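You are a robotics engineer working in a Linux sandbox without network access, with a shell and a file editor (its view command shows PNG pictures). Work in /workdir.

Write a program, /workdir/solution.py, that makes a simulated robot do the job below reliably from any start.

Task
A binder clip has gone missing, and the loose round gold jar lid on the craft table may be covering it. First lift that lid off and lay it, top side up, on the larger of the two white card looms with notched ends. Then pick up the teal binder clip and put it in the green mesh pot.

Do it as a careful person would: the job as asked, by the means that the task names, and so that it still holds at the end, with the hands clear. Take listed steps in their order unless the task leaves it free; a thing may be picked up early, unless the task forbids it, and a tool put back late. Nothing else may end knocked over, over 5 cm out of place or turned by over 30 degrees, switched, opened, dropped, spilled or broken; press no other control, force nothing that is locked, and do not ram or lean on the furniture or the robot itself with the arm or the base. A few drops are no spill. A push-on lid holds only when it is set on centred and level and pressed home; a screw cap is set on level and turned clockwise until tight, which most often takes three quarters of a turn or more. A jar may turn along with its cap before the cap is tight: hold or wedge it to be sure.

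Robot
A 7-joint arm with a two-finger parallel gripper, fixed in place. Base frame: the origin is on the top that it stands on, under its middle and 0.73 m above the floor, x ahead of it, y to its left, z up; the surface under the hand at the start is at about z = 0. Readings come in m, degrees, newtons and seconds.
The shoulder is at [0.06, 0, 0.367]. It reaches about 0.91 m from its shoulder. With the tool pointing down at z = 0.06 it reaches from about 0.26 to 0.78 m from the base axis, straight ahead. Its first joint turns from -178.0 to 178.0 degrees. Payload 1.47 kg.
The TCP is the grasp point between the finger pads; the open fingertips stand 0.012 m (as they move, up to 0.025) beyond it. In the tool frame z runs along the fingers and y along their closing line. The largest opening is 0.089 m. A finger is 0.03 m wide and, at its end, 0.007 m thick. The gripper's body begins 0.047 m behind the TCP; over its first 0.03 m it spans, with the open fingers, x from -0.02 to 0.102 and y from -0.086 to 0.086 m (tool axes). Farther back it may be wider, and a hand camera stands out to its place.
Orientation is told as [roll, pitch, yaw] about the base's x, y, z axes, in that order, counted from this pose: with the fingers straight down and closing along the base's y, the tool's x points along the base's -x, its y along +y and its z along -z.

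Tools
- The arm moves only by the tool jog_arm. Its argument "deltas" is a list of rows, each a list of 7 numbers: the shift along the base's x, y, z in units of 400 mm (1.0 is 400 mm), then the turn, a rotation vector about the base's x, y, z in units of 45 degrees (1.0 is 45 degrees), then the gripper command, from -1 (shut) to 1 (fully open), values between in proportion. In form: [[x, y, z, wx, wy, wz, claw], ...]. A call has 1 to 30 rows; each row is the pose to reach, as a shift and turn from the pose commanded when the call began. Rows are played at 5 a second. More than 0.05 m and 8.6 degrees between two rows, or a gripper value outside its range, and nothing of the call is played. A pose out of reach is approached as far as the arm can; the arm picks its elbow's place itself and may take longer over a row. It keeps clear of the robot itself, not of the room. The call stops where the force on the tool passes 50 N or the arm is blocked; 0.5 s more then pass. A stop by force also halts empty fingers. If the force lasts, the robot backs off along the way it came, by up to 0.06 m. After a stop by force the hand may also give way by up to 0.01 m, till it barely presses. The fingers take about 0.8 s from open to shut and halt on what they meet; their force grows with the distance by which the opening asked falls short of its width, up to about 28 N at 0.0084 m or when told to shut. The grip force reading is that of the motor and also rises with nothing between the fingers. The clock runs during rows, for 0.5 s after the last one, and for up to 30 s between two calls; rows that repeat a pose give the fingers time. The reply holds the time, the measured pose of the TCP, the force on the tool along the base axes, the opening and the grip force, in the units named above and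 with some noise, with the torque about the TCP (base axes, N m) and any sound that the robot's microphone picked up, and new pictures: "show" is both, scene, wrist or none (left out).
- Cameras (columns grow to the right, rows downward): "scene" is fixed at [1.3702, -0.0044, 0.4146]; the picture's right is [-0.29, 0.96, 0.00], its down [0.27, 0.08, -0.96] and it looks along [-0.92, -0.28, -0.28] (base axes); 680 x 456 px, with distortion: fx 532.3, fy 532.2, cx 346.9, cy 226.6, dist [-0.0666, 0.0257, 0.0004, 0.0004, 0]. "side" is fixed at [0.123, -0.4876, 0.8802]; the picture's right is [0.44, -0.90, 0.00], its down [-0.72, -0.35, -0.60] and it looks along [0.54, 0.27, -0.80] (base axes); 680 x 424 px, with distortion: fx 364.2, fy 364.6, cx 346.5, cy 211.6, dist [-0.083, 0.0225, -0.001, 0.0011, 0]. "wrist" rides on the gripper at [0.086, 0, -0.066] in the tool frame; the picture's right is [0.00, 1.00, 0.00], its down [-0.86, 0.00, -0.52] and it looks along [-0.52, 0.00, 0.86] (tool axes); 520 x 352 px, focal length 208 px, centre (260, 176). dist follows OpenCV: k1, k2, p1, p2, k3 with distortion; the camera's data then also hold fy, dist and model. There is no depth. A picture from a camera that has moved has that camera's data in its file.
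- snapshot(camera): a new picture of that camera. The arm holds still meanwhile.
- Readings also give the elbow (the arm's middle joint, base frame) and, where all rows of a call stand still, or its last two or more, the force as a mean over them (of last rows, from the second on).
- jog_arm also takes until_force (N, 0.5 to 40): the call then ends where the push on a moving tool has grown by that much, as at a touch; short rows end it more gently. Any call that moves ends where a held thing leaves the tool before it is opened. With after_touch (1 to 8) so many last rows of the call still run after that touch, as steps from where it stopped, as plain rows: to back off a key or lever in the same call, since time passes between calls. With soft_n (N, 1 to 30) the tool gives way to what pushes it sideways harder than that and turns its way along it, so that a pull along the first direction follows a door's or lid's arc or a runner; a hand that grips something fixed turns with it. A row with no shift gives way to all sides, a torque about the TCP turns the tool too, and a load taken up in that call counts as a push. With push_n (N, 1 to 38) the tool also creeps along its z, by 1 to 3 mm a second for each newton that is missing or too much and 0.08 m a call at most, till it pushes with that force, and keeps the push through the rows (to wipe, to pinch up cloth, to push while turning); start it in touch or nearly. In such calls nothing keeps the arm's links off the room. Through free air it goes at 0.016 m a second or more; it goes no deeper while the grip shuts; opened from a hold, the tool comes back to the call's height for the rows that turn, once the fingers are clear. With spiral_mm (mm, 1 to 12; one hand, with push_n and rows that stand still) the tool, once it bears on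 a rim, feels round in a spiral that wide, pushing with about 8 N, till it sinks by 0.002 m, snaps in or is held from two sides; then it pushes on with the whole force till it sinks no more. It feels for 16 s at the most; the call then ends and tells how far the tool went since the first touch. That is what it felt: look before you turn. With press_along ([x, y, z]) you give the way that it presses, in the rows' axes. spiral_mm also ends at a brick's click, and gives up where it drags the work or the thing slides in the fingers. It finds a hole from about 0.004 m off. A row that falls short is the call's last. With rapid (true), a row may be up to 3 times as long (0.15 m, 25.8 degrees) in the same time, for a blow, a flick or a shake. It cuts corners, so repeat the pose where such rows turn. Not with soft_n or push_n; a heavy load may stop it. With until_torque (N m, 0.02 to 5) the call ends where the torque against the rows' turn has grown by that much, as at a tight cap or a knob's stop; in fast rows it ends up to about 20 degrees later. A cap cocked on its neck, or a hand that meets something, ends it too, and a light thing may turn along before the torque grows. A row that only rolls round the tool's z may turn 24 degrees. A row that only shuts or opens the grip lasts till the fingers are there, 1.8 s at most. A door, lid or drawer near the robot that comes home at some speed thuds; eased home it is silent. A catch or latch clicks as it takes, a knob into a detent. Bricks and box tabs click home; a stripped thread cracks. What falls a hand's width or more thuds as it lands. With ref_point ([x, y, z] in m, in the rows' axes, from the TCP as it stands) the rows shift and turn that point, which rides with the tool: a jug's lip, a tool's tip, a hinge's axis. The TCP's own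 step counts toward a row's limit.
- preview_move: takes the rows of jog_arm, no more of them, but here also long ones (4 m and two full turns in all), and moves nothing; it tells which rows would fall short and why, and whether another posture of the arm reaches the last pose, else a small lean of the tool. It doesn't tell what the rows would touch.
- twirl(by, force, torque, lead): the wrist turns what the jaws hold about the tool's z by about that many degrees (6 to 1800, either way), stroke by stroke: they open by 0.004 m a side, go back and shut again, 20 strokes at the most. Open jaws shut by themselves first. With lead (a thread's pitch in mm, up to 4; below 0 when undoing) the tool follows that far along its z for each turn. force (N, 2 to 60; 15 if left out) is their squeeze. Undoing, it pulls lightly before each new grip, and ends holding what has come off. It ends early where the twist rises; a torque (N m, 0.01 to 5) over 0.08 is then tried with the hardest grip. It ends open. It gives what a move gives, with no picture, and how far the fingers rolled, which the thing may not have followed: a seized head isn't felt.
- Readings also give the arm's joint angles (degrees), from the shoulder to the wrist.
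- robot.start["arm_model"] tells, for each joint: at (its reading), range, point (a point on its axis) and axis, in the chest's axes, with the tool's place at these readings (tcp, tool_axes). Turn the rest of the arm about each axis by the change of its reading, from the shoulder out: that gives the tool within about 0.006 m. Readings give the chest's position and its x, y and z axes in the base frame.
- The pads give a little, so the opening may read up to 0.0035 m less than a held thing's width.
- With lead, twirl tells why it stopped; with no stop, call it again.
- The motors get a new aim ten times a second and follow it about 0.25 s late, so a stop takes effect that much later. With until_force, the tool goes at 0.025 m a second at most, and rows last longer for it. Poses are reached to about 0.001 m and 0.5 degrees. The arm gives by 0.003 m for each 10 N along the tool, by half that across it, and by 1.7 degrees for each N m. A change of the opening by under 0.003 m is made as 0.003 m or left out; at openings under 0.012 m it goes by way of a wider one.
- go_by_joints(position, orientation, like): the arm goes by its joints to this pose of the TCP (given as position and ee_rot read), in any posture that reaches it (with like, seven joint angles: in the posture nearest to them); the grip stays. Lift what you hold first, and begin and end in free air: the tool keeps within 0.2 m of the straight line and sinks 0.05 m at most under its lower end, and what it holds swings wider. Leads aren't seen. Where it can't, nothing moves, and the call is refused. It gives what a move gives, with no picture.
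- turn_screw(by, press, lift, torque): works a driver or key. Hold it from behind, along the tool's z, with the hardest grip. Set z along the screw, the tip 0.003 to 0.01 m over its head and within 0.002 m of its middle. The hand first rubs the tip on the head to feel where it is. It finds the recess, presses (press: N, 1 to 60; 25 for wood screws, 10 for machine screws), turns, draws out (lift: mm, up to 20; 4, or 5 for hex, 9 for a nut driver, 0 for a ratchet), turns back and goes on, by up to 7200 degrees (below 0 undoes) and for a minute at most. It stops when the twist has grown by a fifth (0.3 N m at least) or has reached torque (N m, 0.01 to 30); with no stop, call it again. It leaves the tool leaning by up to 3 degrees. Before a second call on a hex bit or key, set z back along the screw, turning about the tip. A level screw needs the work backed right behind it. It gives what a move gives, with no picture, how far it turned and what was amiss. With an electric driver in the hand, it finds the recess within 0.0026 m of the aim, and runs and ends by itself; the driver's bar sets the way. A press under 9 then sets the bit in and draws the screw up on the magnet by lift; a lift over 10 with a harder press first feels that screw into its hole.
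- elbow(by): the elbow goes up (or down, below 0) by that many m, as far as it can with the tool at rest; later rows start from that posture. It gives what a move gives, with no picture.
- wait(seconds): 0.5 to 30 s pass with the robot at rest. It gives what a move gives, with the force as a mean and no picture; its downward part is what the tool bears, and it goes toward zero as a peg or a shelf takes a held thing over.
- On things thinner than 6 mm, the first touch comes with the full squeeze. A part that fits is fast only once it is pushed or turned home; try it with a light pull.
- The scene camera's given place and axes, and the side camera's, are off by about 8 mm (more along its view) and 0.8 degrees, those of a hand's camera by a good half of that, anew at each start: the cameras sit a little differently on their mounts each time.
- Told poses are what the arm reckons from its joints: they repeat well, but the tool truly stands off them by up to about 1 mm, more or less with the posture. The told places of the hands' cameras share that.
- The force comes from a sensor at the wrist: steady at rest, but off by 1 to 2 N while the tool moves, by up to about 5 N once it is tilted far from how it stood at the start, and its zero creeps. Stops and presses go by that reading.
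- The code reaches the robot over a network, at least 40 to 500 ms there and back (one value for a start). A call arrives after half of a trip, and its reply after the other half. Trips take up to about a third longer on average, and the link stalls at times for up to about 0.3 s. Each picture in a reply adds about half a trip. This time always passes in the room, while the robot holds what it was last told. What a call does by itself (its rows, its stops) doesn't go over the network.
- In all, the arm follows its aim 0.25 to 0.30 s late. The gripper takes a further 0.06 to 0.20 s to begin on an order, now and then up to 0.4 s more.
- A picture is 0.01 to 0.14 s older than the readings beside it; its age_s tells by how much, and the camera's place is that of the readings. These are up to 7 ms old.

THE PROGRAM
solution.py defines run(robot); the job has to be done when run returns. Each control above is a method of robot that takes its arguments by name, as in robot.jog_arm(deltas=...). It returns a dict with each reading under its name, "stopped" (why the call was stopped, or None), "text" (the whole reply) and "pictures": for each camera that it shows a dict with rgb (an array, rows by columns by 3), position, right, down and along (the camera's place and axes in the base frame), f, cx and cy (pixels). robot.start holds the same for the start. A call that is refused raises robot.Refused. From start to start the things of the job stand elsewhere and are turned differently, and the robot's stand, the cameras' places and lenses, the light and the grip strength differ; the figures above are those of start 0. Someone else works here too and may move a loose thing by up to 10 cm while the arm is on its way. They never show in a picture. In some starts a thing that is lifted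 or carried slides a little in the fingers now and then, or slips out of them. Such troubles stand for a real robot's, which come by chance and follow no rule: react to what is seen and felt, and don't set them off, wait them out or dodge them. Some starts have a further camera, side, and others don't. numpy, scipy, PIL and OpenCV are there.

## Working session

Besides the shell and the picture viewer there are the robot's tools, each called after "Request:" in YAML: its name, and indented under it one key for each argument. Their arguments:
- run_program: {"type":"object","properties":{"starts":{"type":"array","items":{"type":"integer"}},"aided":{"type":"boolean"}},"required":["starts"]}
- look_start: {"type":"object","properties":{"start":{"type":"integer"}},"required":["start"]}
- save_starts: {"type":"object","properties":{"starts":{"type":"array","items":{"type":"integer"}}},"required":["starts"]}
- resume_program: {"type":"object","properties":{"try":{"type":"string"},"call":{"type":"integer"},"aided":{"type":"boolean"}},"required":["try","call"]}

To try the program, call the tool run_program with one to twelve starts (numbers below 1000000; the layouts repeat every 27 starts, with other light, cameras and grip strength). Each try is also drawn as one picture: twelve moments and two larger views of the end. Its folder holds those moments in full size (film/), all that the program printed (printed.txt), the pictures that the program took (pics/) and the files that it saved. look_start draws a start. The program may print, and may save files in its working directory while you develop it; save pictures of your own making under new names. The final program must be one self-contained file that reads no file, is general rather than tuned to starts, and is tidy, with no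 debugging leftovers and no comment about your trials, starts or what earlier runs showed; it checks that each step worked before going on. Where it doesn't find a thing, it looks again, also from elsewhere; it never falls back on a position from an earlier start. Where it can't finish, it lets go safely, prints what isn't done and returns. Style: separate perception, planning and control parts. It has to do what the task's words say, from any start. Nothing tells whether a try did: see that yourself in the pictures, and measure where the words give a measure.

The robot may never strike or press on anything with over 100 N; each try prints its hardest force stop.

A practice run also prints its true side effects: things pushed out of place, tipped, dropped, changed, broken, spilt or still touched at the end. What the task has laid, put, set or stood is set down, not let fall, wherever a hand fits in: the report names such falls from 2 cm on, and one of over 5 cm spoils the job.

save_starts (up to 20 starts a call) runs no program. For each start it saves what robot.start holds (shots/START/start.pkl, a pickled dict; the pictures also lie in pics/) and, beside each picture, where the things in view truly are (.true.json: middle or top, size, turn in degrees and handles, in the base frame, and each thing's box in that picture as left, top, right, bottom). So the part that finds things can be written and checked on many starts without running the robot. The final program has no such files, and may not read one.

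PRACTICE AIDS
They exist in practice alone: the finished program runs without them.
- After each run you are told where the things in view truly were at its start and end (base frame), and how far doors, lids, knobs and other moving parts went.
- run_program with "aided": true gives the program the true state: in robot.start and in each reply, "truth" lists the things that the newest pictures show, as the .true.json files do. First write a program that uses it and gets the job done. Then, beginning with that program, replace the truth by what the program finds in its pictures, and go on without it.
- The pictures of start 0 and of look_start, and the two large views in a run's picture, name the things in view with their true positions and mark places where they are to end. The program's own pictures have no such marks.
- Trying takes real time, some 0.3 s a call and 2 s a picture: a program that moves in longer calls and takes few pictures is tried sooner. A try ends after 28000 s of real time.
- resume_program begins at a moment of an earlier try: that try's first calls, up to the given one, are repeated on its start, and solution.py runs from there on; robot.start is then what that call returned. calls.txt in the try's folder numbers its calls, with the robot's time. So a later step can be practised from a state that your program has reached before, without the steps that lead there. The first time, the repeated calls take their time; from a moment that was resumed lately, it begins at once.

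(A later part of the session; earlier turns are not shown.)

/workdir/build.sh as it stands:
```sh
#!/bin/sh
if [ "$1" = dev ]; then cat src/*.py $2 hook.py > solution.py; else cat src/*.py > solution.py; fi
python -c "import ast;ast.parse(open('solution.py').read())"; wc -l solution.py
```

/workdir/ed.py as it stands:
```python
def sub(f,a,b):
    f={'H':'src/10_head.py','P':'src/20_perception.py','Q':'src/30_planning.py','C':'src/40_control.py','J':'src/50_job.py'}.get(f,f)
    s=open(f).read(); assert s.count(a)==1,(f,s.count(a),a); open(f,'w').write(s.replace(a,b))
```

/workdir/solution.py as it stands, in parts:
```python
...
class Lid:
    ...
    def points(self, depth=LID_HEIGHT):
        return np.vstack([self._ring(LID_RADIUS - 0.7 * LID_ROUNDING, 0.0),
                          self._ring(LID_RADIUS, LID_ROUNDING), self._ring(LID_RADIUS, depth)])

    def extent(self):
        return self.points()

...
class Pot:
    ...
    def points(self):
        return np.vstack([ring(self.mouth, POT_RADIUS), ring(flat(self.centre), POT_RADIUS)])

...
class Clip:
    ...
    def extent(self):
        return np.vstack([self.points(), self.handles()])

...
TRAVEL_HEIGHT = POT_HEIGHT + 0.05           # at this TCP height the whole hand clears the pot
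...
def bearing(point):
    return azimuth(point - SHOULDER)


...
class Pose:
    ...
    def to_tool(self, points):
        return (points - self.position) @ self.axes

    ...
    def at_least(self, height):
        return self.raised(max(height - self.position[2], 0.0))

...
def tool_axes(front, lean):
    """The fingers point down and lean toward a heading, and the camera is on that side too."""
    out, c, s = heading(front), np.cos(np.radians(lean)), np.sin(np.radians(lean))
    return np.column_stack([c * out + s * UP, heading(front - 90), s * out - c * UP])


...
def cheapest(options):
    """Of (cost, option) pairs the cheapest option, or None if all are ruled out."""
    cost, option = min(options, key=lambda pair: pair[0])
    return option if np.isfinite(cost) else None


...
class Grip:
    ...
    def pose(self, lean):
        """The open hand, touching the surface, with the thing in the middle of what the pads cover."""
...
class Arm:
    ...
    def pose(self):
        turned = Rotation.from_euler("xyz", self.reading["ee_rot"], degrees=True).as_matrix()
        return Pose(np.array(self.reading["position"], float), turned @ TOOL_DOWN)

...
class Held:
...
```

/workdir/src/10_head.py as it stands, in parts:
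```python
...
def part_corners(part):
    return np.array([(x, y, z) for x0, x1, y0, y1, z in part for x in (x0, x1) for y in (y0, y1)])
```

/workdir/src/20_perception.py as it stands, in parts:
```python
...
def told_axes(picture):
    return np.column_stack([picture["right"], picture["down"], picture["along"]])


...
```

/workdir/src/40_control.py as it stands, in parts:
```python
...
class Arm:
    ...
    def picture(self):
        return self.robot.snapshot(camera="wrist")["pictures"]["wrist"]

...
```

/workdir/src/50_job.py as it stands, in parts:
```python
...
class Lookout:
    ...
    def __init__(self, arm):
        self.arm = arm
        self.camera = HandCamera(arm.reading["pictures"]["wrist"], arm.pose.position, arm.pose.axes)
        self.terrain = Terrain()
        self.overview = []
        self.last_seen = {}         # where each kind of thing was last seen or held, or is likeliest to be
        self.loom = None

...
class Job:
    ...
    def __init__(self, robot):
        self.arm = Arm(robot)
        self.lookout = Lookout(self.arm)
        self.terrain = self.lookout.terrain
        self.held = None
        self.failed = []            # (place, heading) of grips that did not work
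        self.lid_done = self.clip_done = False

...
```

```bash
cd /workdir && cat src/40_control.py src/50_job.py
```

```text
# ======================================================================================
# Control
# ======================================================================================

class Setback(Exception):
    """A step did not work out, and may be tried again."""


class Arm:
    """Moves the arm through poses and works the fingers."""

    ROWS_PER_CALL, SHIFT_UNIT, TURN_UNIT = 30, 0.4, 45.0

    def __init__(self, robot):
        self.robot, self.reading = robot, robot.start
        self.opening = FULL_OPENING
        self.holding = False

    @property
    def pose(self):
        turned = Rotation.from_euler("xyz", self.reading["ee_rot"], degrees=True).as_matrix()
        return Pose(np.array(self.reading["position"], float), turned @ TOOL_DOWN)

    @property
    def width(self):
        return self.reading["width"]

    def picture(self):
        return self.robot.snapshot(camera="wrist")["pictures"]["wrist"]

    def take_posture(self, pose):
        """Go to a pose by the joints, with the elbow up and the wrist unrolled."""
        angles = Rotation.from_matrix(pose.axes @ TOOL_DOWN).as_euler("xyz", degrees=True)
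        try:
            self.reading = self.robot.go_by_joints(position=pose.position.tolist(), orientation=angles.tolist(),
                                                   like=[bearing(pose.position), 0, 0, 100, 0, 50, 0])
        except self.robot.Refused:
            self.travel(pose)

    def untwist(self):
        """If the elbow has swung far aside or the wrist has flipped, go up and set them right."""
        joints = self.reading["joint angles"]
        if max(abs(joints[2]), abs(joints[4])) > 75 or joints[5] < 0:
            pose = view_pose(self.pose.position, height=0.3)
            self.travel(pose)
            self.take_posture(pose)

    def follow(self, path, step=0.03):
        """Go through poses in free air."""
        stopped = self._play(self._subdivide(path, step))
        if stopped:
            raise Setback(f"the arm was stopped ({stopped})")

    def travel(self, goal):
        self.follow(travel_path(self.pose, goal))

    def feel(self, *path, step=0.005):
        """Go slowly through poses, or until the hand or its load touches something. True at a touch."""
        return bool(self._play(self._subdivide(path, step), until_force=2.0))

    def touch_down(self, expected):
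        """Come down gently until a surface is felt. Gives how much higher than expected that was."""
        if self.pose.position[2] > expected.position[2] + 0.008:
            self.feel(expected.raised(0.007))
        for _ in range(2):
            self.feel(expected.raised(-0.018), step=0.002)
            excess = self.pose.position[2] - expected.position[2]
            if excess < 0.004:
                break
        return excess

    def set_opening(self, opening):
        self.opening, self.holding = min(opening, FULL_OPENING), False
        self._jog([np.zeros(6)] * 2)

    def shut(self, least, most):
        """Shut the fingers and check that they stop at a width that suits the thing."""
        self.set_opening(0.0)
        self.holding = self.width > 0.0015
        if not least < self.width < most:
            raise Setback(f"the fingers shut to {1000 * self.width:.0f} mm")

    def _subdivide(self, path, step):
        """Poses evenly spread along a path, near enough to each other for one row each."""
        path = [self.pose] + list(path)
        rows = np.cumsum([0.0] + [max(np.linalg.norm(b.position - a.position) / step, a.angle_to(b) / 6.0, 1e-6)
                                  for a, b in zip(path, path[1:])])
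        poses = []
        for row in np.linspace(0, rows[-1], int(np.ceil(rows[-1])) + 1)[1:]:
            i = min(np.searchsorted(rows, row), len(path) - 1)
            a, b, share = path[i - 1], path[i], (row - rows[i - 1]) / (rows[i] - rows[i - 1])
            change = Rotation.from_rotvec(share * Rotation.from_matrix(b.axes @ a.axes.T).as_rotvec())
            poses.append(Pose(a.position + share * (b.position - a.position), change.as_matrix() @ a.axes))
        return poses

    def _play(self, poses, **options):
        """Play poses as rows. Gives the reason if a call was stopped."""
        for first in range(0, len(poses), self.ROWS_PER_CALL):
            batch, now = poses[first:first + self.ROWS_PER_CALL], self.pose
            stopped = self._jog([np.concatenate([
                (pose.position - now.position) / self.SHIFT_UNIT,
                Rotation.from_matrix(pose.axes @ now.axes.T).as_rotvec(degrees=True) / self.TURN_UNIT])
                for pose in batch], **options)
            if self.holding and (self.width < 0.001 or "left the tool" in (stopped or "")):
                self.holding = False
                raise Setback("the thing slipped out of the fingers")
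            if stopped:
                return stopped
            if np.linalg.norm(self.pose.position - batch[-1].position) > 0.008:
                raise Setback("the arm fell short of a pose")
        return None

    def _jog(self, moves, **options):
        claw = 2 * self.opening / FULL_OPENING - 1
        try:
            self.reading = self.robot.jog_arm(deltas=[[*map(float, move), float(claw)] for move in moves], **options)
        except self.robot.Refused as refusal:
            raise Setback(f"a move was refused ({refusal})") from refusal
        return self.reading["stopped"]


# ======================================================================================
# The job
# ======================================================================================

class GiveUp(Exception):
    """The job cannot be finished."""


class Lookout:
    """Takes the hand camera to where things can be seen, and keeps track of them."""

    SWEEPS = (((20, -20, -60, -100), 0.58, 0.34),                   # bearings, radius, height
              ((-105, -80, -55, -30, -5, 20, 45), 0.72, 0.24),
              ((50, 15, -20, -55, -90), 0.42, 0.24))
    SIDES = ((0.03, 0.05), (0.01, -0.05), (0.07, -0.02), (-0.03, 0.0))      # camera inward, aside

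    def __init__(self, arm):
        self.arm = arm
        self.camera = HandCamera(arm.reading["pictures"]["wrist"], arm.pose.position, arm.pose.axes)
        self.terrain = Terrain()
        self.overview = []
        self.last_seen = {}         # where each kind of thing was last seen or held, or is likeliest to be
        self.loom = None

    def look(self, pose=None):
        if pose:
            self.arm.travel(pose)
        view = View(self.arm.picture(), self.camera, self.arm.width)
        if self.terrain.pot:
            self.sight_pot(view)
        if not self.arm.holding:
            self.terrain.add(view)
        return view

    def sight_pot(self, view):
        """Renew the pot's place if a view shows it well."""
        pot = measure(Pot, [view], self.terrain.pot.centre, MAY_BE_MOVED + 0.04)
        in_sight = pot is not None and pot.likeness(view) > Pot.LIKENESS
        if in_sight:
            self.note(pot)
        return in_sight

    def note(self, thing):
        self.last_seen[thing.NAME] = thing.centre
        if isinstance(thing, Pot):
            self.terrain.pot = thing

    def survey(self):
        """Look over the table, calibrate the camera on the way, and find the pot."""
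        self.arm.take_posture(sweep_poses(*self.SWEEPS[0])[0])
        pictures = []
        for sweep in self.SWEEPS:
            for pose in sweep_poses(*sweep):
                self.arm.travel(pose)
                pictures.append(self.arm.picture())
            if self.camera.calibrate(pictures, self.arm.width):
                break
        self.overview = [View(picture, self.camera, self.arm.width) for picture in pictures]
        pots = [(pot.likeness(view), pot) for view in self.overview for pot in find_all(Pot, view)]
        likeness, pot = max(pots, key=lambda found: found[0], default=(0.0, None))
        if likeness > 0.3:
            self.note(pot)
        for view in self.overview:
            self.terrain.add(view)
        if self.terrain.pot is None:
            self.find(Pot)

    def search(self, hint):
        """Lists of views, from around the likeliest place outward to the whole table."""
        if hint is None:
            yield self.overview
        else:
            yield [self.look(view_pose(hint, *self.SIDES[0]))]
            yield [self.look(view_pose(hint, height=0.24))]
            for angle in range(0, 360, 90):
                yield [self.look(view_pose(hint + 0.09 * heading(bearing(hint) + angle), inward=0.0))]
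        for sweep in self.SWEEPS:
            yield [self.look(pose) for pose in sweep_poses(*sweep) if self.terrain.is_on_table(pose.position)]

    def find(self, *kinds):
        """Find a thing and measure it from close by. Gives the thing and the views that it fits."""
        hint, inspected = self.last_seen.get(kinds[0].NAME), {kind: [] for kind in kinds}
        for views in self.search(hint):
            for thing, view in (found for kind in kinds for found in self.candidates(kind, views, hint)):
                places = inspected[type(thing)]
                if sum(np.linalg.norm(flat(thing.centre - place)) < 0.03 for place in places) < 2:
                    places.append(thing.centre)
                    close = len(views) == 1 and np.linalg.norm(view.position - thing.centre) < 0.27
                    found = self.inspect(type(thing), thing.centre, view if close else None)
                    if found:
                        self.note(found[0])
                        return found
        raise GiveUp(f"the {kinds[0].NAME} was not found")

    def candidates(self, kind, views, hint):
        """What may be a thing of this kind, each with its view, the likeliest first."""
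        found = [(thing, view) for view in views for thing in find_all(kind, view) if self.is_plausible(thing)]
        return sorted(found, key=lambda f: -f[0].likeness(f[1]) if hint is None else np.linalg.norm(f[0].centre - hint))

    def is_plausible(self, thing):
        """Things are on the table, and a mere speck can be the clip only where there was none before."""
        is_new = not isinstance(thing, TumbledClip) or self.terrain.was_clear(thing.centre)
        return is_new and self.terrain.is_on_table(thing.centre)

    def is_convincing(self, thing, views):
        """Yarn can pass for the clip, so more is asked of a clip where its colour showed from the first."""
        doubt = thing.NAME == Clip.NAME and any(v.share(v.bluish, thing.points()) > 0.1 for v in self.overview)
        return max(map(thing.likeness, views)) > thing.LIKENESS + 0.17 * doubt and self.is_plausible(thing)

    def inspect(self, kind, place, view):
        """Look at a place from several sides, until two close views agree. One does for the pot."""
        views, sightings = [], 0
        for side in self.SIDES:
            if views or view is None:
                view = self.look(view_pose(place, *side))
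            seen = [t.centre for t in find_all(kind, view)
                    if np.linalg.norm(flat(t.centre - place)) < 0.13 and self.is_plausible(t)]
            sightings += bool(seen)
            if views and not sightings:
                break
            place = min(seen, key=lambda centre: np.linalg.norm(centre - place), default=place)
            pairs = [[other, view] for other in views if np.linalg.norm(other.position - view.position) > 0.04]
            for group in [[view]] if kind is Pot else pairs:
                thing = measure(kind, group, place, 0.03)
                if thing and self.is_convincing(thing, group):
                    return thing, group
            views.append(view)
        return None

    def find_loom(self):
        """The large loom, with a view of the whole of it."""
        found = self.loom and self.measure_card(self.loom, MAY_BE_MOVED + 0.03)
        found = found or next(filter(None, self.large_looms()), None)
        if not found:
            raise GiveUp("the large card loom was not found")
        self.loom = found[0]
        return found

    def large_looms(self):
        """Inspect the large white cards in turn; gives the measurement of each that has notches."""
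        for views in self.search(None):
            inspected = []
            for card in sorted((card for view in views for card in Loom.cards(view)), key=lambda c: -c.notches):
                is_new = all(other.margin(card.centre) < 0 for other in inspected)
                if is_new and card.is_large and self.terrain.is_on_table(card.ends()):
                    inspected.append(card)
                    yield self.is_notched(card) and self.measure_card(card, 0.04)

    def is_notched(self, card):
        for end in card.ends():
            view = self.look(view_pose(end, inward=0.02))
            if any(c.notches > 0.033 and card.margin(c.centre) > 0 for c in Loom.cards(view)):
                return True
        return False

    def measure_card(self, card, radius):
        for height, inward in ((0.22, 0.04), (0.30, 0.06)):
            view = self.look(view_pose(card.centre, inward, height=height))
            for seen in sorted(Loom.cards(view), key=lambda c: np.linalg.norm(c.centre - card.centre)):
                same_size = np.abs(np.sort(seen.size) - np.sort(card.size)).max() < 0.03
                if same_size and np.linalg.norm(seen.centre - card.centre) < radius:
                    return seen, view
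        return None

    def confirms(self, pot):
        """Whether a look from here confirms the pot's place. If the pot is not in sight, it is found anew."""
        if self.sight_pot(self.look()):
            return np.linalg.norm(self.terrain.pot.centre - pot.centre) < 0.004
        self.find(Pot)
        return False

    def lid_is_on_loom(self):
        lid, _ = self.find(Lid)
        return self.find_loom()[0].carries(lid)

    def clip_is_in_pot(self):
        for aside in (0.0, 0.015):
            pot, _ = self.find(Pot)
            view = self.look(view_pose(pot.centre, 0.0, aside))
            if self.terrain.pot.holds_clip(view):
                return True
        return False


@dataclass
class Held:
    name: str
    centre: np.ndarray          # in the tool frame
    outline: np.ndarray         # in the tool frame
    put_back_at: Pose


class Job:
    """The steps of the job, each with its checks."""

    ATTEMPTS = 10

    def __init__(self, robot):
        self.arm = Arm(robot)
        self.lookout = Lookout(self.arm)
        self.terrain = self.lookout.terrain
        self.held = None
        self.failed = []            # (place, heading) of grips that did not work
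        self.lid_done = self.clip_done = False

    def line_up(self, thing, views):
        """Plan a grasp on a thing, and bring the open hand over it."""
        arm = self.arm
        self.terrain.add(views[-1], target=thing.extent())
        failed = [front for place, front in self.failed if np.linalg.norm(place - thing.centre) < 0.015]
        grasp = plan_grasp(thing, self.terrain, failed)
        if grasp is None:
            raise Setback(f"the {thing.NAME} lies where the hand cannot get at it")
        self.failed.append((thing.centre, grasp.grip.front))
        arm.untwist()
        arm.travel(grasp.landing.at_least(TRAVEL_HEIGHT).leaned_into_reach())
        arm.set_opening(grasp.grip.opening)
        if arm.feel(grasp.landing.raised(grasp.grip.hover)):
            raise Setback("the hand met something on its way down")
        return grasp

    def correction(self, thing, views):
        """By how much a last look, from between the fingers, corrects a thing's place."""
        view = self.lookout.look()
        self.terrain.add(view, target=thing.extent())
        seen = measure(type(thing), [*views, view], thing.centre, 0.015)
        if seen and seen.likeness(view) > thing.LIKENESS - 0.2:
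            return flat(seen.centre - thing.centre)
        is_bare = view.share((view.table | view.card) & ~view.dazzled, thing.points()) > 0.75
        if is_bare or seen:
            raise Setback(f"the {thing.NAME} is not seen between the fingers")
        return np.zeros(3)

    def pick(self, thing, views):
        """Grasp a thing and lift it a little."""
        arm = self.arm
        grasp = self.line_up(thing, views)
        shift = self.correction(thing, views)
        grip, landing = grasp.grip, grasp.landing.shifted(shift)
        arm.follow([landing.raised(grip.hover)])
        if arm.touch_down(landing) > 0.009:
            raise Setback("the fingers came down on something")
        clear = arm.pose.raised(grip.finger_drop(landing.axes) + grip.slack)
        around = clear.shifted(grasp.slide)
        self.held = Held(thing.NAME, around.to_tool(thing.centre + shift), around.to_tool(thing.extent() + shift), clear)
        arm.follow([clear, around], step=0.004)
        arm.shut(*thing.HELD_WIDTHS)
        arm.follow([clear.raised(0.028)], step=0.01)
        self.failed.clear()

    def carry(self, goal):
        self.arm.follow(carry_path(self.terrain, self.arm.pose, goal, self.held.outline, self.arm.width), step=0.02)

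    def release(self, opening):
        """Open the fingers, and remember where they were when they last had the thing."""
        self.lookout.last_seen[self.held.name] = flat(self.arm.pose.to_base(self.held.centre))
        self.held = None
        self.arm.set_opening(opening)

    def let_go(self):
        """Put back whatever is held, and raise the empty hand clear of everything."""
        arm = self.arm
        with suppress(Setback):
            if arm.holding:
                if np.linalg.norm(flat(arm.pose.position - self.held.put_back_at.position)) > 0.01:
                    self.carry(self.held.put_back_at.raised(0.02))
                arm.touch_down(self.held.put_back_at)
        with suppress(Setback):
            if self.held:
                self.release(arm.width + 0.012)
            arm.follow([arm.pose.at_least(TRAVEL_HEIGHT).leaned_into_reach()])
            arm.untwist()

    def lay_lid_on_loom(self):
        arm, lookout = self.arm, self.lookout
        lid, views = lookout.find(Lid)
        loom, view = lookout.find_loom()
        spot = loom.free_spot(view, lid)
        lookout.last_seen.setdefault(Clip.NAME, lid.centre)
        self.pick(lid, views)
        opening = arm.width + 0.014
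        goal = plan_set_down(arm.pose, self.held.outline, opening, spot, self.terrain)
        if goal is None:
            raise Setback("the hand cannot get at the loom")
        self.carry(goal.raised(0.015))
        if arm.touch_down(goal) > 0.012:
            raise Setback("the lid came down on something")
        self.release(opening)
        if not lookout.lid_is_on_loom():
            raise Setback("the lid does not lie flat on the loom")

    def put_clip_in_pot(self):
        arm, lookout = self.arm, self.lookout
        was_near_pot = self.terrain.pot.gap(lookout.last_seen[Clip.NAME]) < MAY_BE_MOVED + 0.05
        if was_near_pot and lookout.clip_is_in_pot():
            return
        self.pick(*lookout.find(Clip, TumbledClip))
        if not Clip.shows_at(lookout.look(), arm.pose.to_base(self.held.outline)):
            raise Setback("the fingers hold something other than the binder clip")
        opening = arm.width + 0.006
        if not any(self.lower_into_pot(opening) for _ in range(6)):
            raise Setback("the hand does not get into the pot")
        self.release(opening)
        if not lookout.clip_is_in_pot():
            raise Setback("the binder clip is not seen in the pot")

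    def lower_into_pot(self, opening):
        """Take the held thing as deep into the pot as the hand fits. False if the aim was off."""
        arm, pot = self.arm, self.terrain.pot
        way_in = plan_release(pot, self.held.outline, self.held.centre, opening)
        if way_in is None:
            raise Setback("the pot is out of reach")
        entry, deepest = way_in
        self.carry(entry.at_least(TRAVEL_HEIGHT))
        if not self.lookout.confirms(pot):
            return False
        touched = arm.feel(entry, deepest, step=0.004)
        is_inside = arm.pose.position[2] < entry.position[2] + 0.004
        if touched:
            arm.follow([arm.pose.raised(0.003)])
        if is_inside and pot.stands_in(self.lookout.look()):
            return True
        arm.follow([arm.pose.at_least(TRAVEL_HEIGHT)])
        return False

    def persist(self, step):
        """Try a step until its own checks pass."""
        for _ in range(self.ATTEMPTS):
            try:
                return step()
            except Setback as setback:
                print(f"Setback: {setback}.")
                self.let_go()
        raise GiveUp("too many attempts have failed")

    def do(self):
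        self.persist(self.lookout.survey)
        self.persist(self.lay_lid_on_loom)
        self.lid_done = True
        self.persist(self.put_clip_in_pot)
        self.clip_done = True
        self.lid_done = self.persist(self.lookout.lid_is_on_loom)
        if not self.lid_done:
            self.persist(self.lay_lid_on_loom)
            self.lid_done = True

    def report(self):
        for done, step in ((self.lid_done, "lay the lid on the large loom"),
                           (self.clip_done, "put the binder clip in the pot")):
            print(f"{'Done' if done else 'Not done'}: {step}.")


def run(robot):
    job = Job(robot)
    try:
        job.do()
    except GiveUp as reason:
        print(f"Giving up: {reason}.")
    except Exception as error:
        print(f"Giving up after an unexpected error: {error!r}.")
    job.let_go()
    job.report()
```

```bash
cd /workdir && cat t23.py; cat ed.py; cat ex7.py; cat sm.py; cat hook.py; ls runs | tail -30; sed -n 238,246p src/20_perception.py
```

```text
from dev import *
import time
S=mod(); np.set_printoptions(precision=3,suppress=True,linewidth=200)
T=S.Terrain(); T.kind[:]=T.TABLE
rng=np.random.default_rng(0)
for px,py in ((0.669,0.0),(0.48,-0.05),(0.82,-0.1)):
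    T.pot=S.Pot(np.array([px,py,0.049]))
    for d in (0.049,0.058,0.07):
        row=[]
        for az in range(0,360,45):
            c=S.Clip(np.array([px,py,0.005])+d*S.heading(az),az+rng.uniform(-90,90))
            t=time.time(); g=S.plan_grasp(c,T,[])
            if g is None: row.append('   none   ')
            else:
                lean=np.degrees(np.arcsin(g.landing.axes[2,0])); row.append('%3d/%+3d/%2d'%((g.grip.front-c.yaw)%180,lean,np.linalg.norm(g.slide)*1000))
        print(px,d,' '.join(row),'%.1fs'%(time.time()-t))
for r in (0.4,0.6,0.8,0.85,0.9,0.94):
    pot=S.Pot(np.array([r,0,0.049])); c=S.Clip(np.array([0.5,0,0.005]),0.0); g=S.Grip(S.flat(c.centre),0,0.025,0.04,0.0035,0,0,0).pose(8)
    w=S.plan_release(pot,g.to_tool(c.extent()),g.to_tool(c.centre),0.031)
    print(r,w and (w[0].position-[r,0,0],w[1].position-[r,0,0],w[1].to_base(g.to_tool(c.centre))-[r,0,0],np.degrees(np.arcsin(w[0].axes[2,0])).round()))
def sub(f,a,b):
    f={'H':'src/10_head.py','P':'src/20_perception.py','Q':'src/30_planning.py','C':'src/40_control.py','J':'src/50_job.py'}.get(f,f)
    s=open(f).read(); assert s.count(a)==1,(f,s.count(a),a); open(f,'w').write(s.replace(a,b))


# ---- experiment: artificial drops ----
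_rng=np.random.default_rng(0); _drops={'n':0}
_carry=Job.carry
def _drop(job):
    arm=job.arm; w=arm.width
    arm.opening=w+0.012; arm._jog([np.zeros(6)]*2); arm.opening=0.0; arm._jog([np.zeros(6)]*2)
    print('DROP at',arm.pose.position.round(3)); arm.holding=False
    raise Setback('artificial slip')
def carry(self,goal):
    global _rng
    if _drops['n']==0: _rng=np.random.default_rng(int(self.arm.robot.start['pictures']['wrist']['rgb'].sum())+SEED)
    path=carry_path(self.terrain,self.arm.pose,goal,self.held.outline,self.arm.width)
    if self.held.name=='lid' and _drops['n']==0:
        _drops['n']=1
        if _rng.random()<P_LID:
            self.arm.follow(path[:_rng.integers(2,len(path))],step=0.02); _drop(self)
    if self.held.name!='lid' and _drops['n']<1+N_CLIP and len(path)>3:
        _drops['n']+=1
        lo=max(2,len(path)-14) if _rng.random()<P_LATE else 2
        self.arm.follow(path[:_rng.integers(lo,max(len(path)-2,lo+1))],step=0.02); _drop(self)
    return _carry(self,goal)
Job.carry=carry
SEED,P_LID,N_CLIP,P_LATE=0,0.6,2,0.6
import sys,re,os
from dev import *
# summary of runs: final truth, setbacks, calls
for rn,L in logs('runs/'+sys.argv[1]):
    K={};K0={}
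    for l in L:
        for t in l.get('truth') or []: K[t['name']]=t; K0.setdefault(t['name'],t)
    g=lambda n:np.array(K[n]['centre']) if n in K else np.full(3,np.nan)
    lo=K.get('large card loom'); d=g('lid')-g('large card loom'); c=g('binder clip')-g('hook pot')
    st=[l['state'] for l in L if 'state' in l]
    pr=open('runs/%s/printed.txt'%rn).read().replace('Setback: ','').replace('Done: lay the lid on the large loom.','LID').replace('Done: put the binder clip in the pot.','CLIP').replace('\n',' ')
    print(rn,'calls',len(st),'t%.0f'%st[-1]['t'],'lid d%.0f t%.0f'%(np.hypot(*d[:2])*1000,K['lid']['tilt']),'clip d%.0f z%.0f'%(np.hypot(*c[:2])*1000,g('binder clip')[2]*1000),'|',pr[:600])


# ---- dev hook ----
import pickle as _pk, traceback as _tb, time as _time
_run=run
class _Rec:
    def __init__(s,r): s.r=r; s.start=r.start; s.Refused=r.Refused; s.log=[]; s.last=r.start; s.notes=[]
    def __getattr__(s,n):
        def f(**kw):
            import sys
            res=getattr(s.r,n)(**kw)
            fr=sys._getframe(1); st=[]
            while fr and len(st)<8: st.append(fr.f_code.co_name); fr=fr.f_back
            st=[x for x in st if x not in('_jog','_play','picture','persist','do','run','<genexpr>','<listcomp>','<module>')][::-1]
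            e=dict(call=n,tag='/'.join(st),truth=res.get('truth'))
            if n=='snapshot': e.update(cam=kw['camera'],pic=res['pictures'][kw['camera']])
            else: s.last=res; e.update(rows=len(kw.get('deltas',[])))
            e['state']={k:v for k,v in s.last.items() if k not in('pictures','truth','text','arm_model')}
            s.log.append(e); return res
        return f
def run(robot):
    rec=_Rec(robot); g=globals()
    def spy(name):
        fn=g[name]
        def w(*a,**k):
            t=_time.process_time(); r=fn(*a,**k)
            rec.log.append(dict(call='fn',tag=name,res=repr(r)[:600],cpu=_time.process_time()-t,path=[p.position for p in r] if name=='carry_path' else None,kind=a[0].kind.copy() if name=='carry_path' else None)); return r
        g[name]=w
    for n in ('plan_grasp','plan_set_down','plan_release','carry_path'): spy(n)
    np.set_printoptions(precision=4,suppress=True)
    _do=Job.do
    def do(self):
        try: return _do(self)
        except GiveUp: raise
        except Exception: print(_tb.format_exc()); raise
    Job.do=do
    try: _run(rec)
    finally: _pk.dump(rec.log,open('log.pkl','wb'))
015_start19
015_start20
015_start21
015_start22
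015_start23
015_start24
015_start25
015_start26
016_start27
016_start28
016_start29
016_start30
016_start31
016_start32
016_start33
016_start34
017_start35
017_start36
017_start37
017_start38
017_start39
017_start40
018_start35
018_start36
018_start41
018_start42
018_start43
018_start44
018_start45
018_start46
    radius = int(np.sqrt(blob.sum()) / 10)
    body = blob & grow(shrink(grow(blob, 1), radius + 1), radius + 2)
    return body if body.any() else blob


def solidity(blob):
    return blob.sum() / hull_mask(blob.shape, pixels_of(blob)).sum()
```

```bash
cd /workdir && cat > /tmp/e1.py <<'EOF'
from ed import sub
sub('Q','''    for lean in sorted(range(-10, 60, 2), key=lambda a: abs(a - 4)):
        axes = tool_axes(bearing(pot.centre), lean)
''','''    options = []
    for lean in range(-10, 66, 2):
        axes = tool_axes(bearing(pot.centre), lean)
''')
sub('Q','''        if deepest.easy and entry.at_least(TRAVEL_HEIGHT).easy:
            return entry, deepest
    return None
''','''        poses = (deepest, entry.at_least(TRAVEL_HEIGHT))
        cost = abs(lean - 4) + 100 * (not all(pose.easy for pose in poses))
        options.append((cost if all(pose.reachable for pose in poses) else np.inf, (entry, deepest)))
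    return cheapest(options)
''')
sub('Q','''    spread = np.linalg.norm(points[:, :2], axis=1) + cell / 2''','''    overhang = np.linalg.norm(points[:, :2], axis=1) + cell / 2''')
sub('Q','''np.where(spread >= distance[..., None]''','''np.where(overhang >= distance[..., None]''')
sub('J','''        self.held = Held(thing.NAME, around.to_tool(thing.centre + shift), around.to_tool(thing.extent() + shift), clear)
''','''        centre, outline = (around.to_tool(points + shift) for points in (thing.centre, thing.extent()))
        self.held = Held(thing.NAME, centre, outline, clear)
''')
EOF
PYTHONPATH=. python /tmp/e1.py && ./build.sh && sed -i 's/for r in (0.4,0.6,0.8,0.85,0.9,0.94)/for r in (0.4,0.6,0.8,0.85,0.9,0.92,0.94,0.96,0.98)/' t23.py && python t23.py | tail -9; awk 'length>120{print FILENAME": "FNR": "length}' solution.py
```

```text
1521 solution.py
0.4 (array([0.002, 0.   , 0.111]), array([0.   , 0.   , 0.081]), array([-0.002, -0.   ,  0.06 ]), np.float64(0.0))
0.6 (array([0.001, 0.   , 0.111]), array([0.001, 0.   , 0.082]), array([ 0.   , -0.   ,  0.061]), np.float64(4.0))
0.8 (array([-0.   ,  0.   ,  0.111]), array([0.001, 0.   , 0.083]), array([ 0.001, -0.   ,  0.062]), np.float64(6.0))
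0.85 (array([-0.005,  0.   ,  0.11 ]), array([0.001, 0.   , 0.092]), array([ 0.006, -0.   ,  0.072]), np.float64(20.0))
0.9 (array([-0.01 ,  0.   ,  0.108]), array([-0.003,  0.   ,  0.098]), array([ 0.007, -0.   ,  0.08 ]), np.float64(36.0))
0.92 (array([-0.013,  0.   ,  0.106]), array([-0.003,  0.   ,  0.101]), array([ 0.01 , -0.   ,  0.085]), np.float64(46.0))
0.94 (array([-0.017,  0.   ,  0.115]), array([-0.025,  0.   ,  0.115]), array([-0.008, -0.   ,  0.104]), np.float64(62.0))
0.96 None
0.98 None
```

```bash
cd /workdir && cat > /tmp/unused.py <<'EOF'
import ast,re,collections
src=open('/workdir/solution.py').read(); tree=ast.parse(src)
loads=collections.Counter()
for n in ast.walk(tree):
    if isinstance(n,ast.Name) and isinstance(n.ctx,ast.Load): loads[n.id]+=1
    if isinstance(n,ast.Attribute) and isinstance(n.ctx,ast.Load): loads[n.attr]+=1
for n in ast.walk(tree):
    names=[]
    if isinstance(n,(ast.FunctionDef,ast.ClassDef)): names=[n.name]
    if isinstance(n,ast.Name) and isinstance(n.ctx,ast.Store): names=[n.id]
    if isinstance(n,ast.Attribute) and isinstance(n.ctx,ast.Store): names=[n.attr]
    if isinstance(n,(ast.Import,ast.ImportFrom)): names=[a.asname or a.name for a in n.names]
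    for x in names:
        if not loads[x] and x!='_' and not x.startswith('__'): print('unused',x,n.lineno)
for f in ast.walk(tree):
    if isinstance(f,ast.FunctionDef):
        used={n.id for n in ast.walk(f) if isinstance(n,ast.Name) and isinstance(n.ctx,ast.Load)}
        st={n.id for n in ast.walk(f) if isinstance(n,ast.Name) and isinstance(n.ctx,ast.Store)}|{a.arg for a in f.args.args}
        for x in st-used-{'_','self'}: print('local unused',f.name,x)
        glob={n.name for n in tree.body if isinstance(n,(ast.FunctionDef,ast.ClassDef))}
        for x in st&glob: print('shadows',f.name,x)
EOF
python /tmp/unused.py; grep -n "#" solution.py | grep -v "=====" | head -60
```

```text
unused run 1512
shadows __init__ tool_axes
19:# The things of the job.
25:# The hand, in the tool frame.
90:# Perception
93:WOOD_CHROMA = np.array([0.33, -0.49])       # ln(R/G), ln(B/G) of the table top in neutral light
446:    centre: np.ndarray          # of the wedge-shaped body
447:    yaw: float                  # heading from the jaws to the handles
557:    size: np.ndarray            # along and across the yaw
558:    notches: float = 0.0        # strength of the regular ripple along its most rippled side
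712:# Planning
718:TRAVEL_HEIGHT = POT_HEIGHT + 0.05           # at this TCP height the whole hand clears the pot
719:MAY_BE_MOVED = 0.10                         # how far someone may shift a loose thing
883:    centre: np.ndarray          # of the place to squeeze, on the surface under it
884:    front: float                # heading of the camera's side; the fingers close across it
887:    bite: float                 # height over the fingers' lowest corner at which the pads should bear
888:    slack: float                # room left under the shut fingers
889:    hover: float                # height from which to take the last look
939:    landing: Pose               # where the open hand comes down on the surface
940:    slide: np.ndarray           # from there to the thing
1012:    # The TCP height that each place needs, for a hand that may be turned any way round.
1039:# Control
1160:# The job
1170:    SWEEPS = (((20, -20, -60, -100), 0.58, 0.34),                   # bearings, radius, height
1173:    SIDES = ((0.03, 0.05), (0.01, -0.05), (0.07, -0.02), (-0.03, 0.0))      # camera inward, aside
1180:        self.last_seen = {}         # where each kind of thing was last seen or held, or is likeliest to be
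1346:    centre: np.ndarray          # in the tool frame
1347:    outline: np.ndarray         # in the tool frame
1361:        self.failed = []            # (place, heading) of grips that did not work
```

```bash
cd /workdir && cat > /tmp/e2.py <<'EOF'
from ed import sub
sub('P','''    def __init__(self, picture, tcp, tool_axes):
        self.told_mount = tool_axes.T @ (picture["position"] - tcp)
        self.told_axes = tool_axes.T @ told_axes(picture)
''','''    def __init__(self, picture, tcp, hand_axes):
        self.told_mount = hand_axes.T @ (picture["position"] - tcp)
        self.told_axes = hand_axes.T @ told_axes(picture)
''')
sub('P','''        self.tool_axes = told_axes(picture) @ camera.told_axes.T
        self.tcp = picture["position"] - self.tool_axes @ camera.told_mount
        self.position = self.tcp + self.tool_axes @ camera.mount
        self.axes = self.tool_axes @ camera.axes
''','''        self.hand_axes = told_axes(picture) @ camera.told_axes.T
        self.tcp = picture["position"] - self.hand_axes @ camera.told_mount
        self.position = self.tcp + self.hand_axes @ camera.mount
        self.axes = self.hand_axes @ camera.axes
''')
sub('P','''part_corners(part) @ self.tool_axes.T''','''part_corners(part) @ self.hand_axes.T''')
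EOF
PYTHONPATH=. python /tmp/e2.py; grep -n "\.tool_axes" src/*.py; sed -i '$ s/.*/SEED,P_LID,N_CLIP,P_LATE=5,0.5,2,0.0/' ex7.py; ./build.sh dev ex7.py; python /tmp/unused.py | head
```

```text
1584 solution.py
unused notes 1553
```

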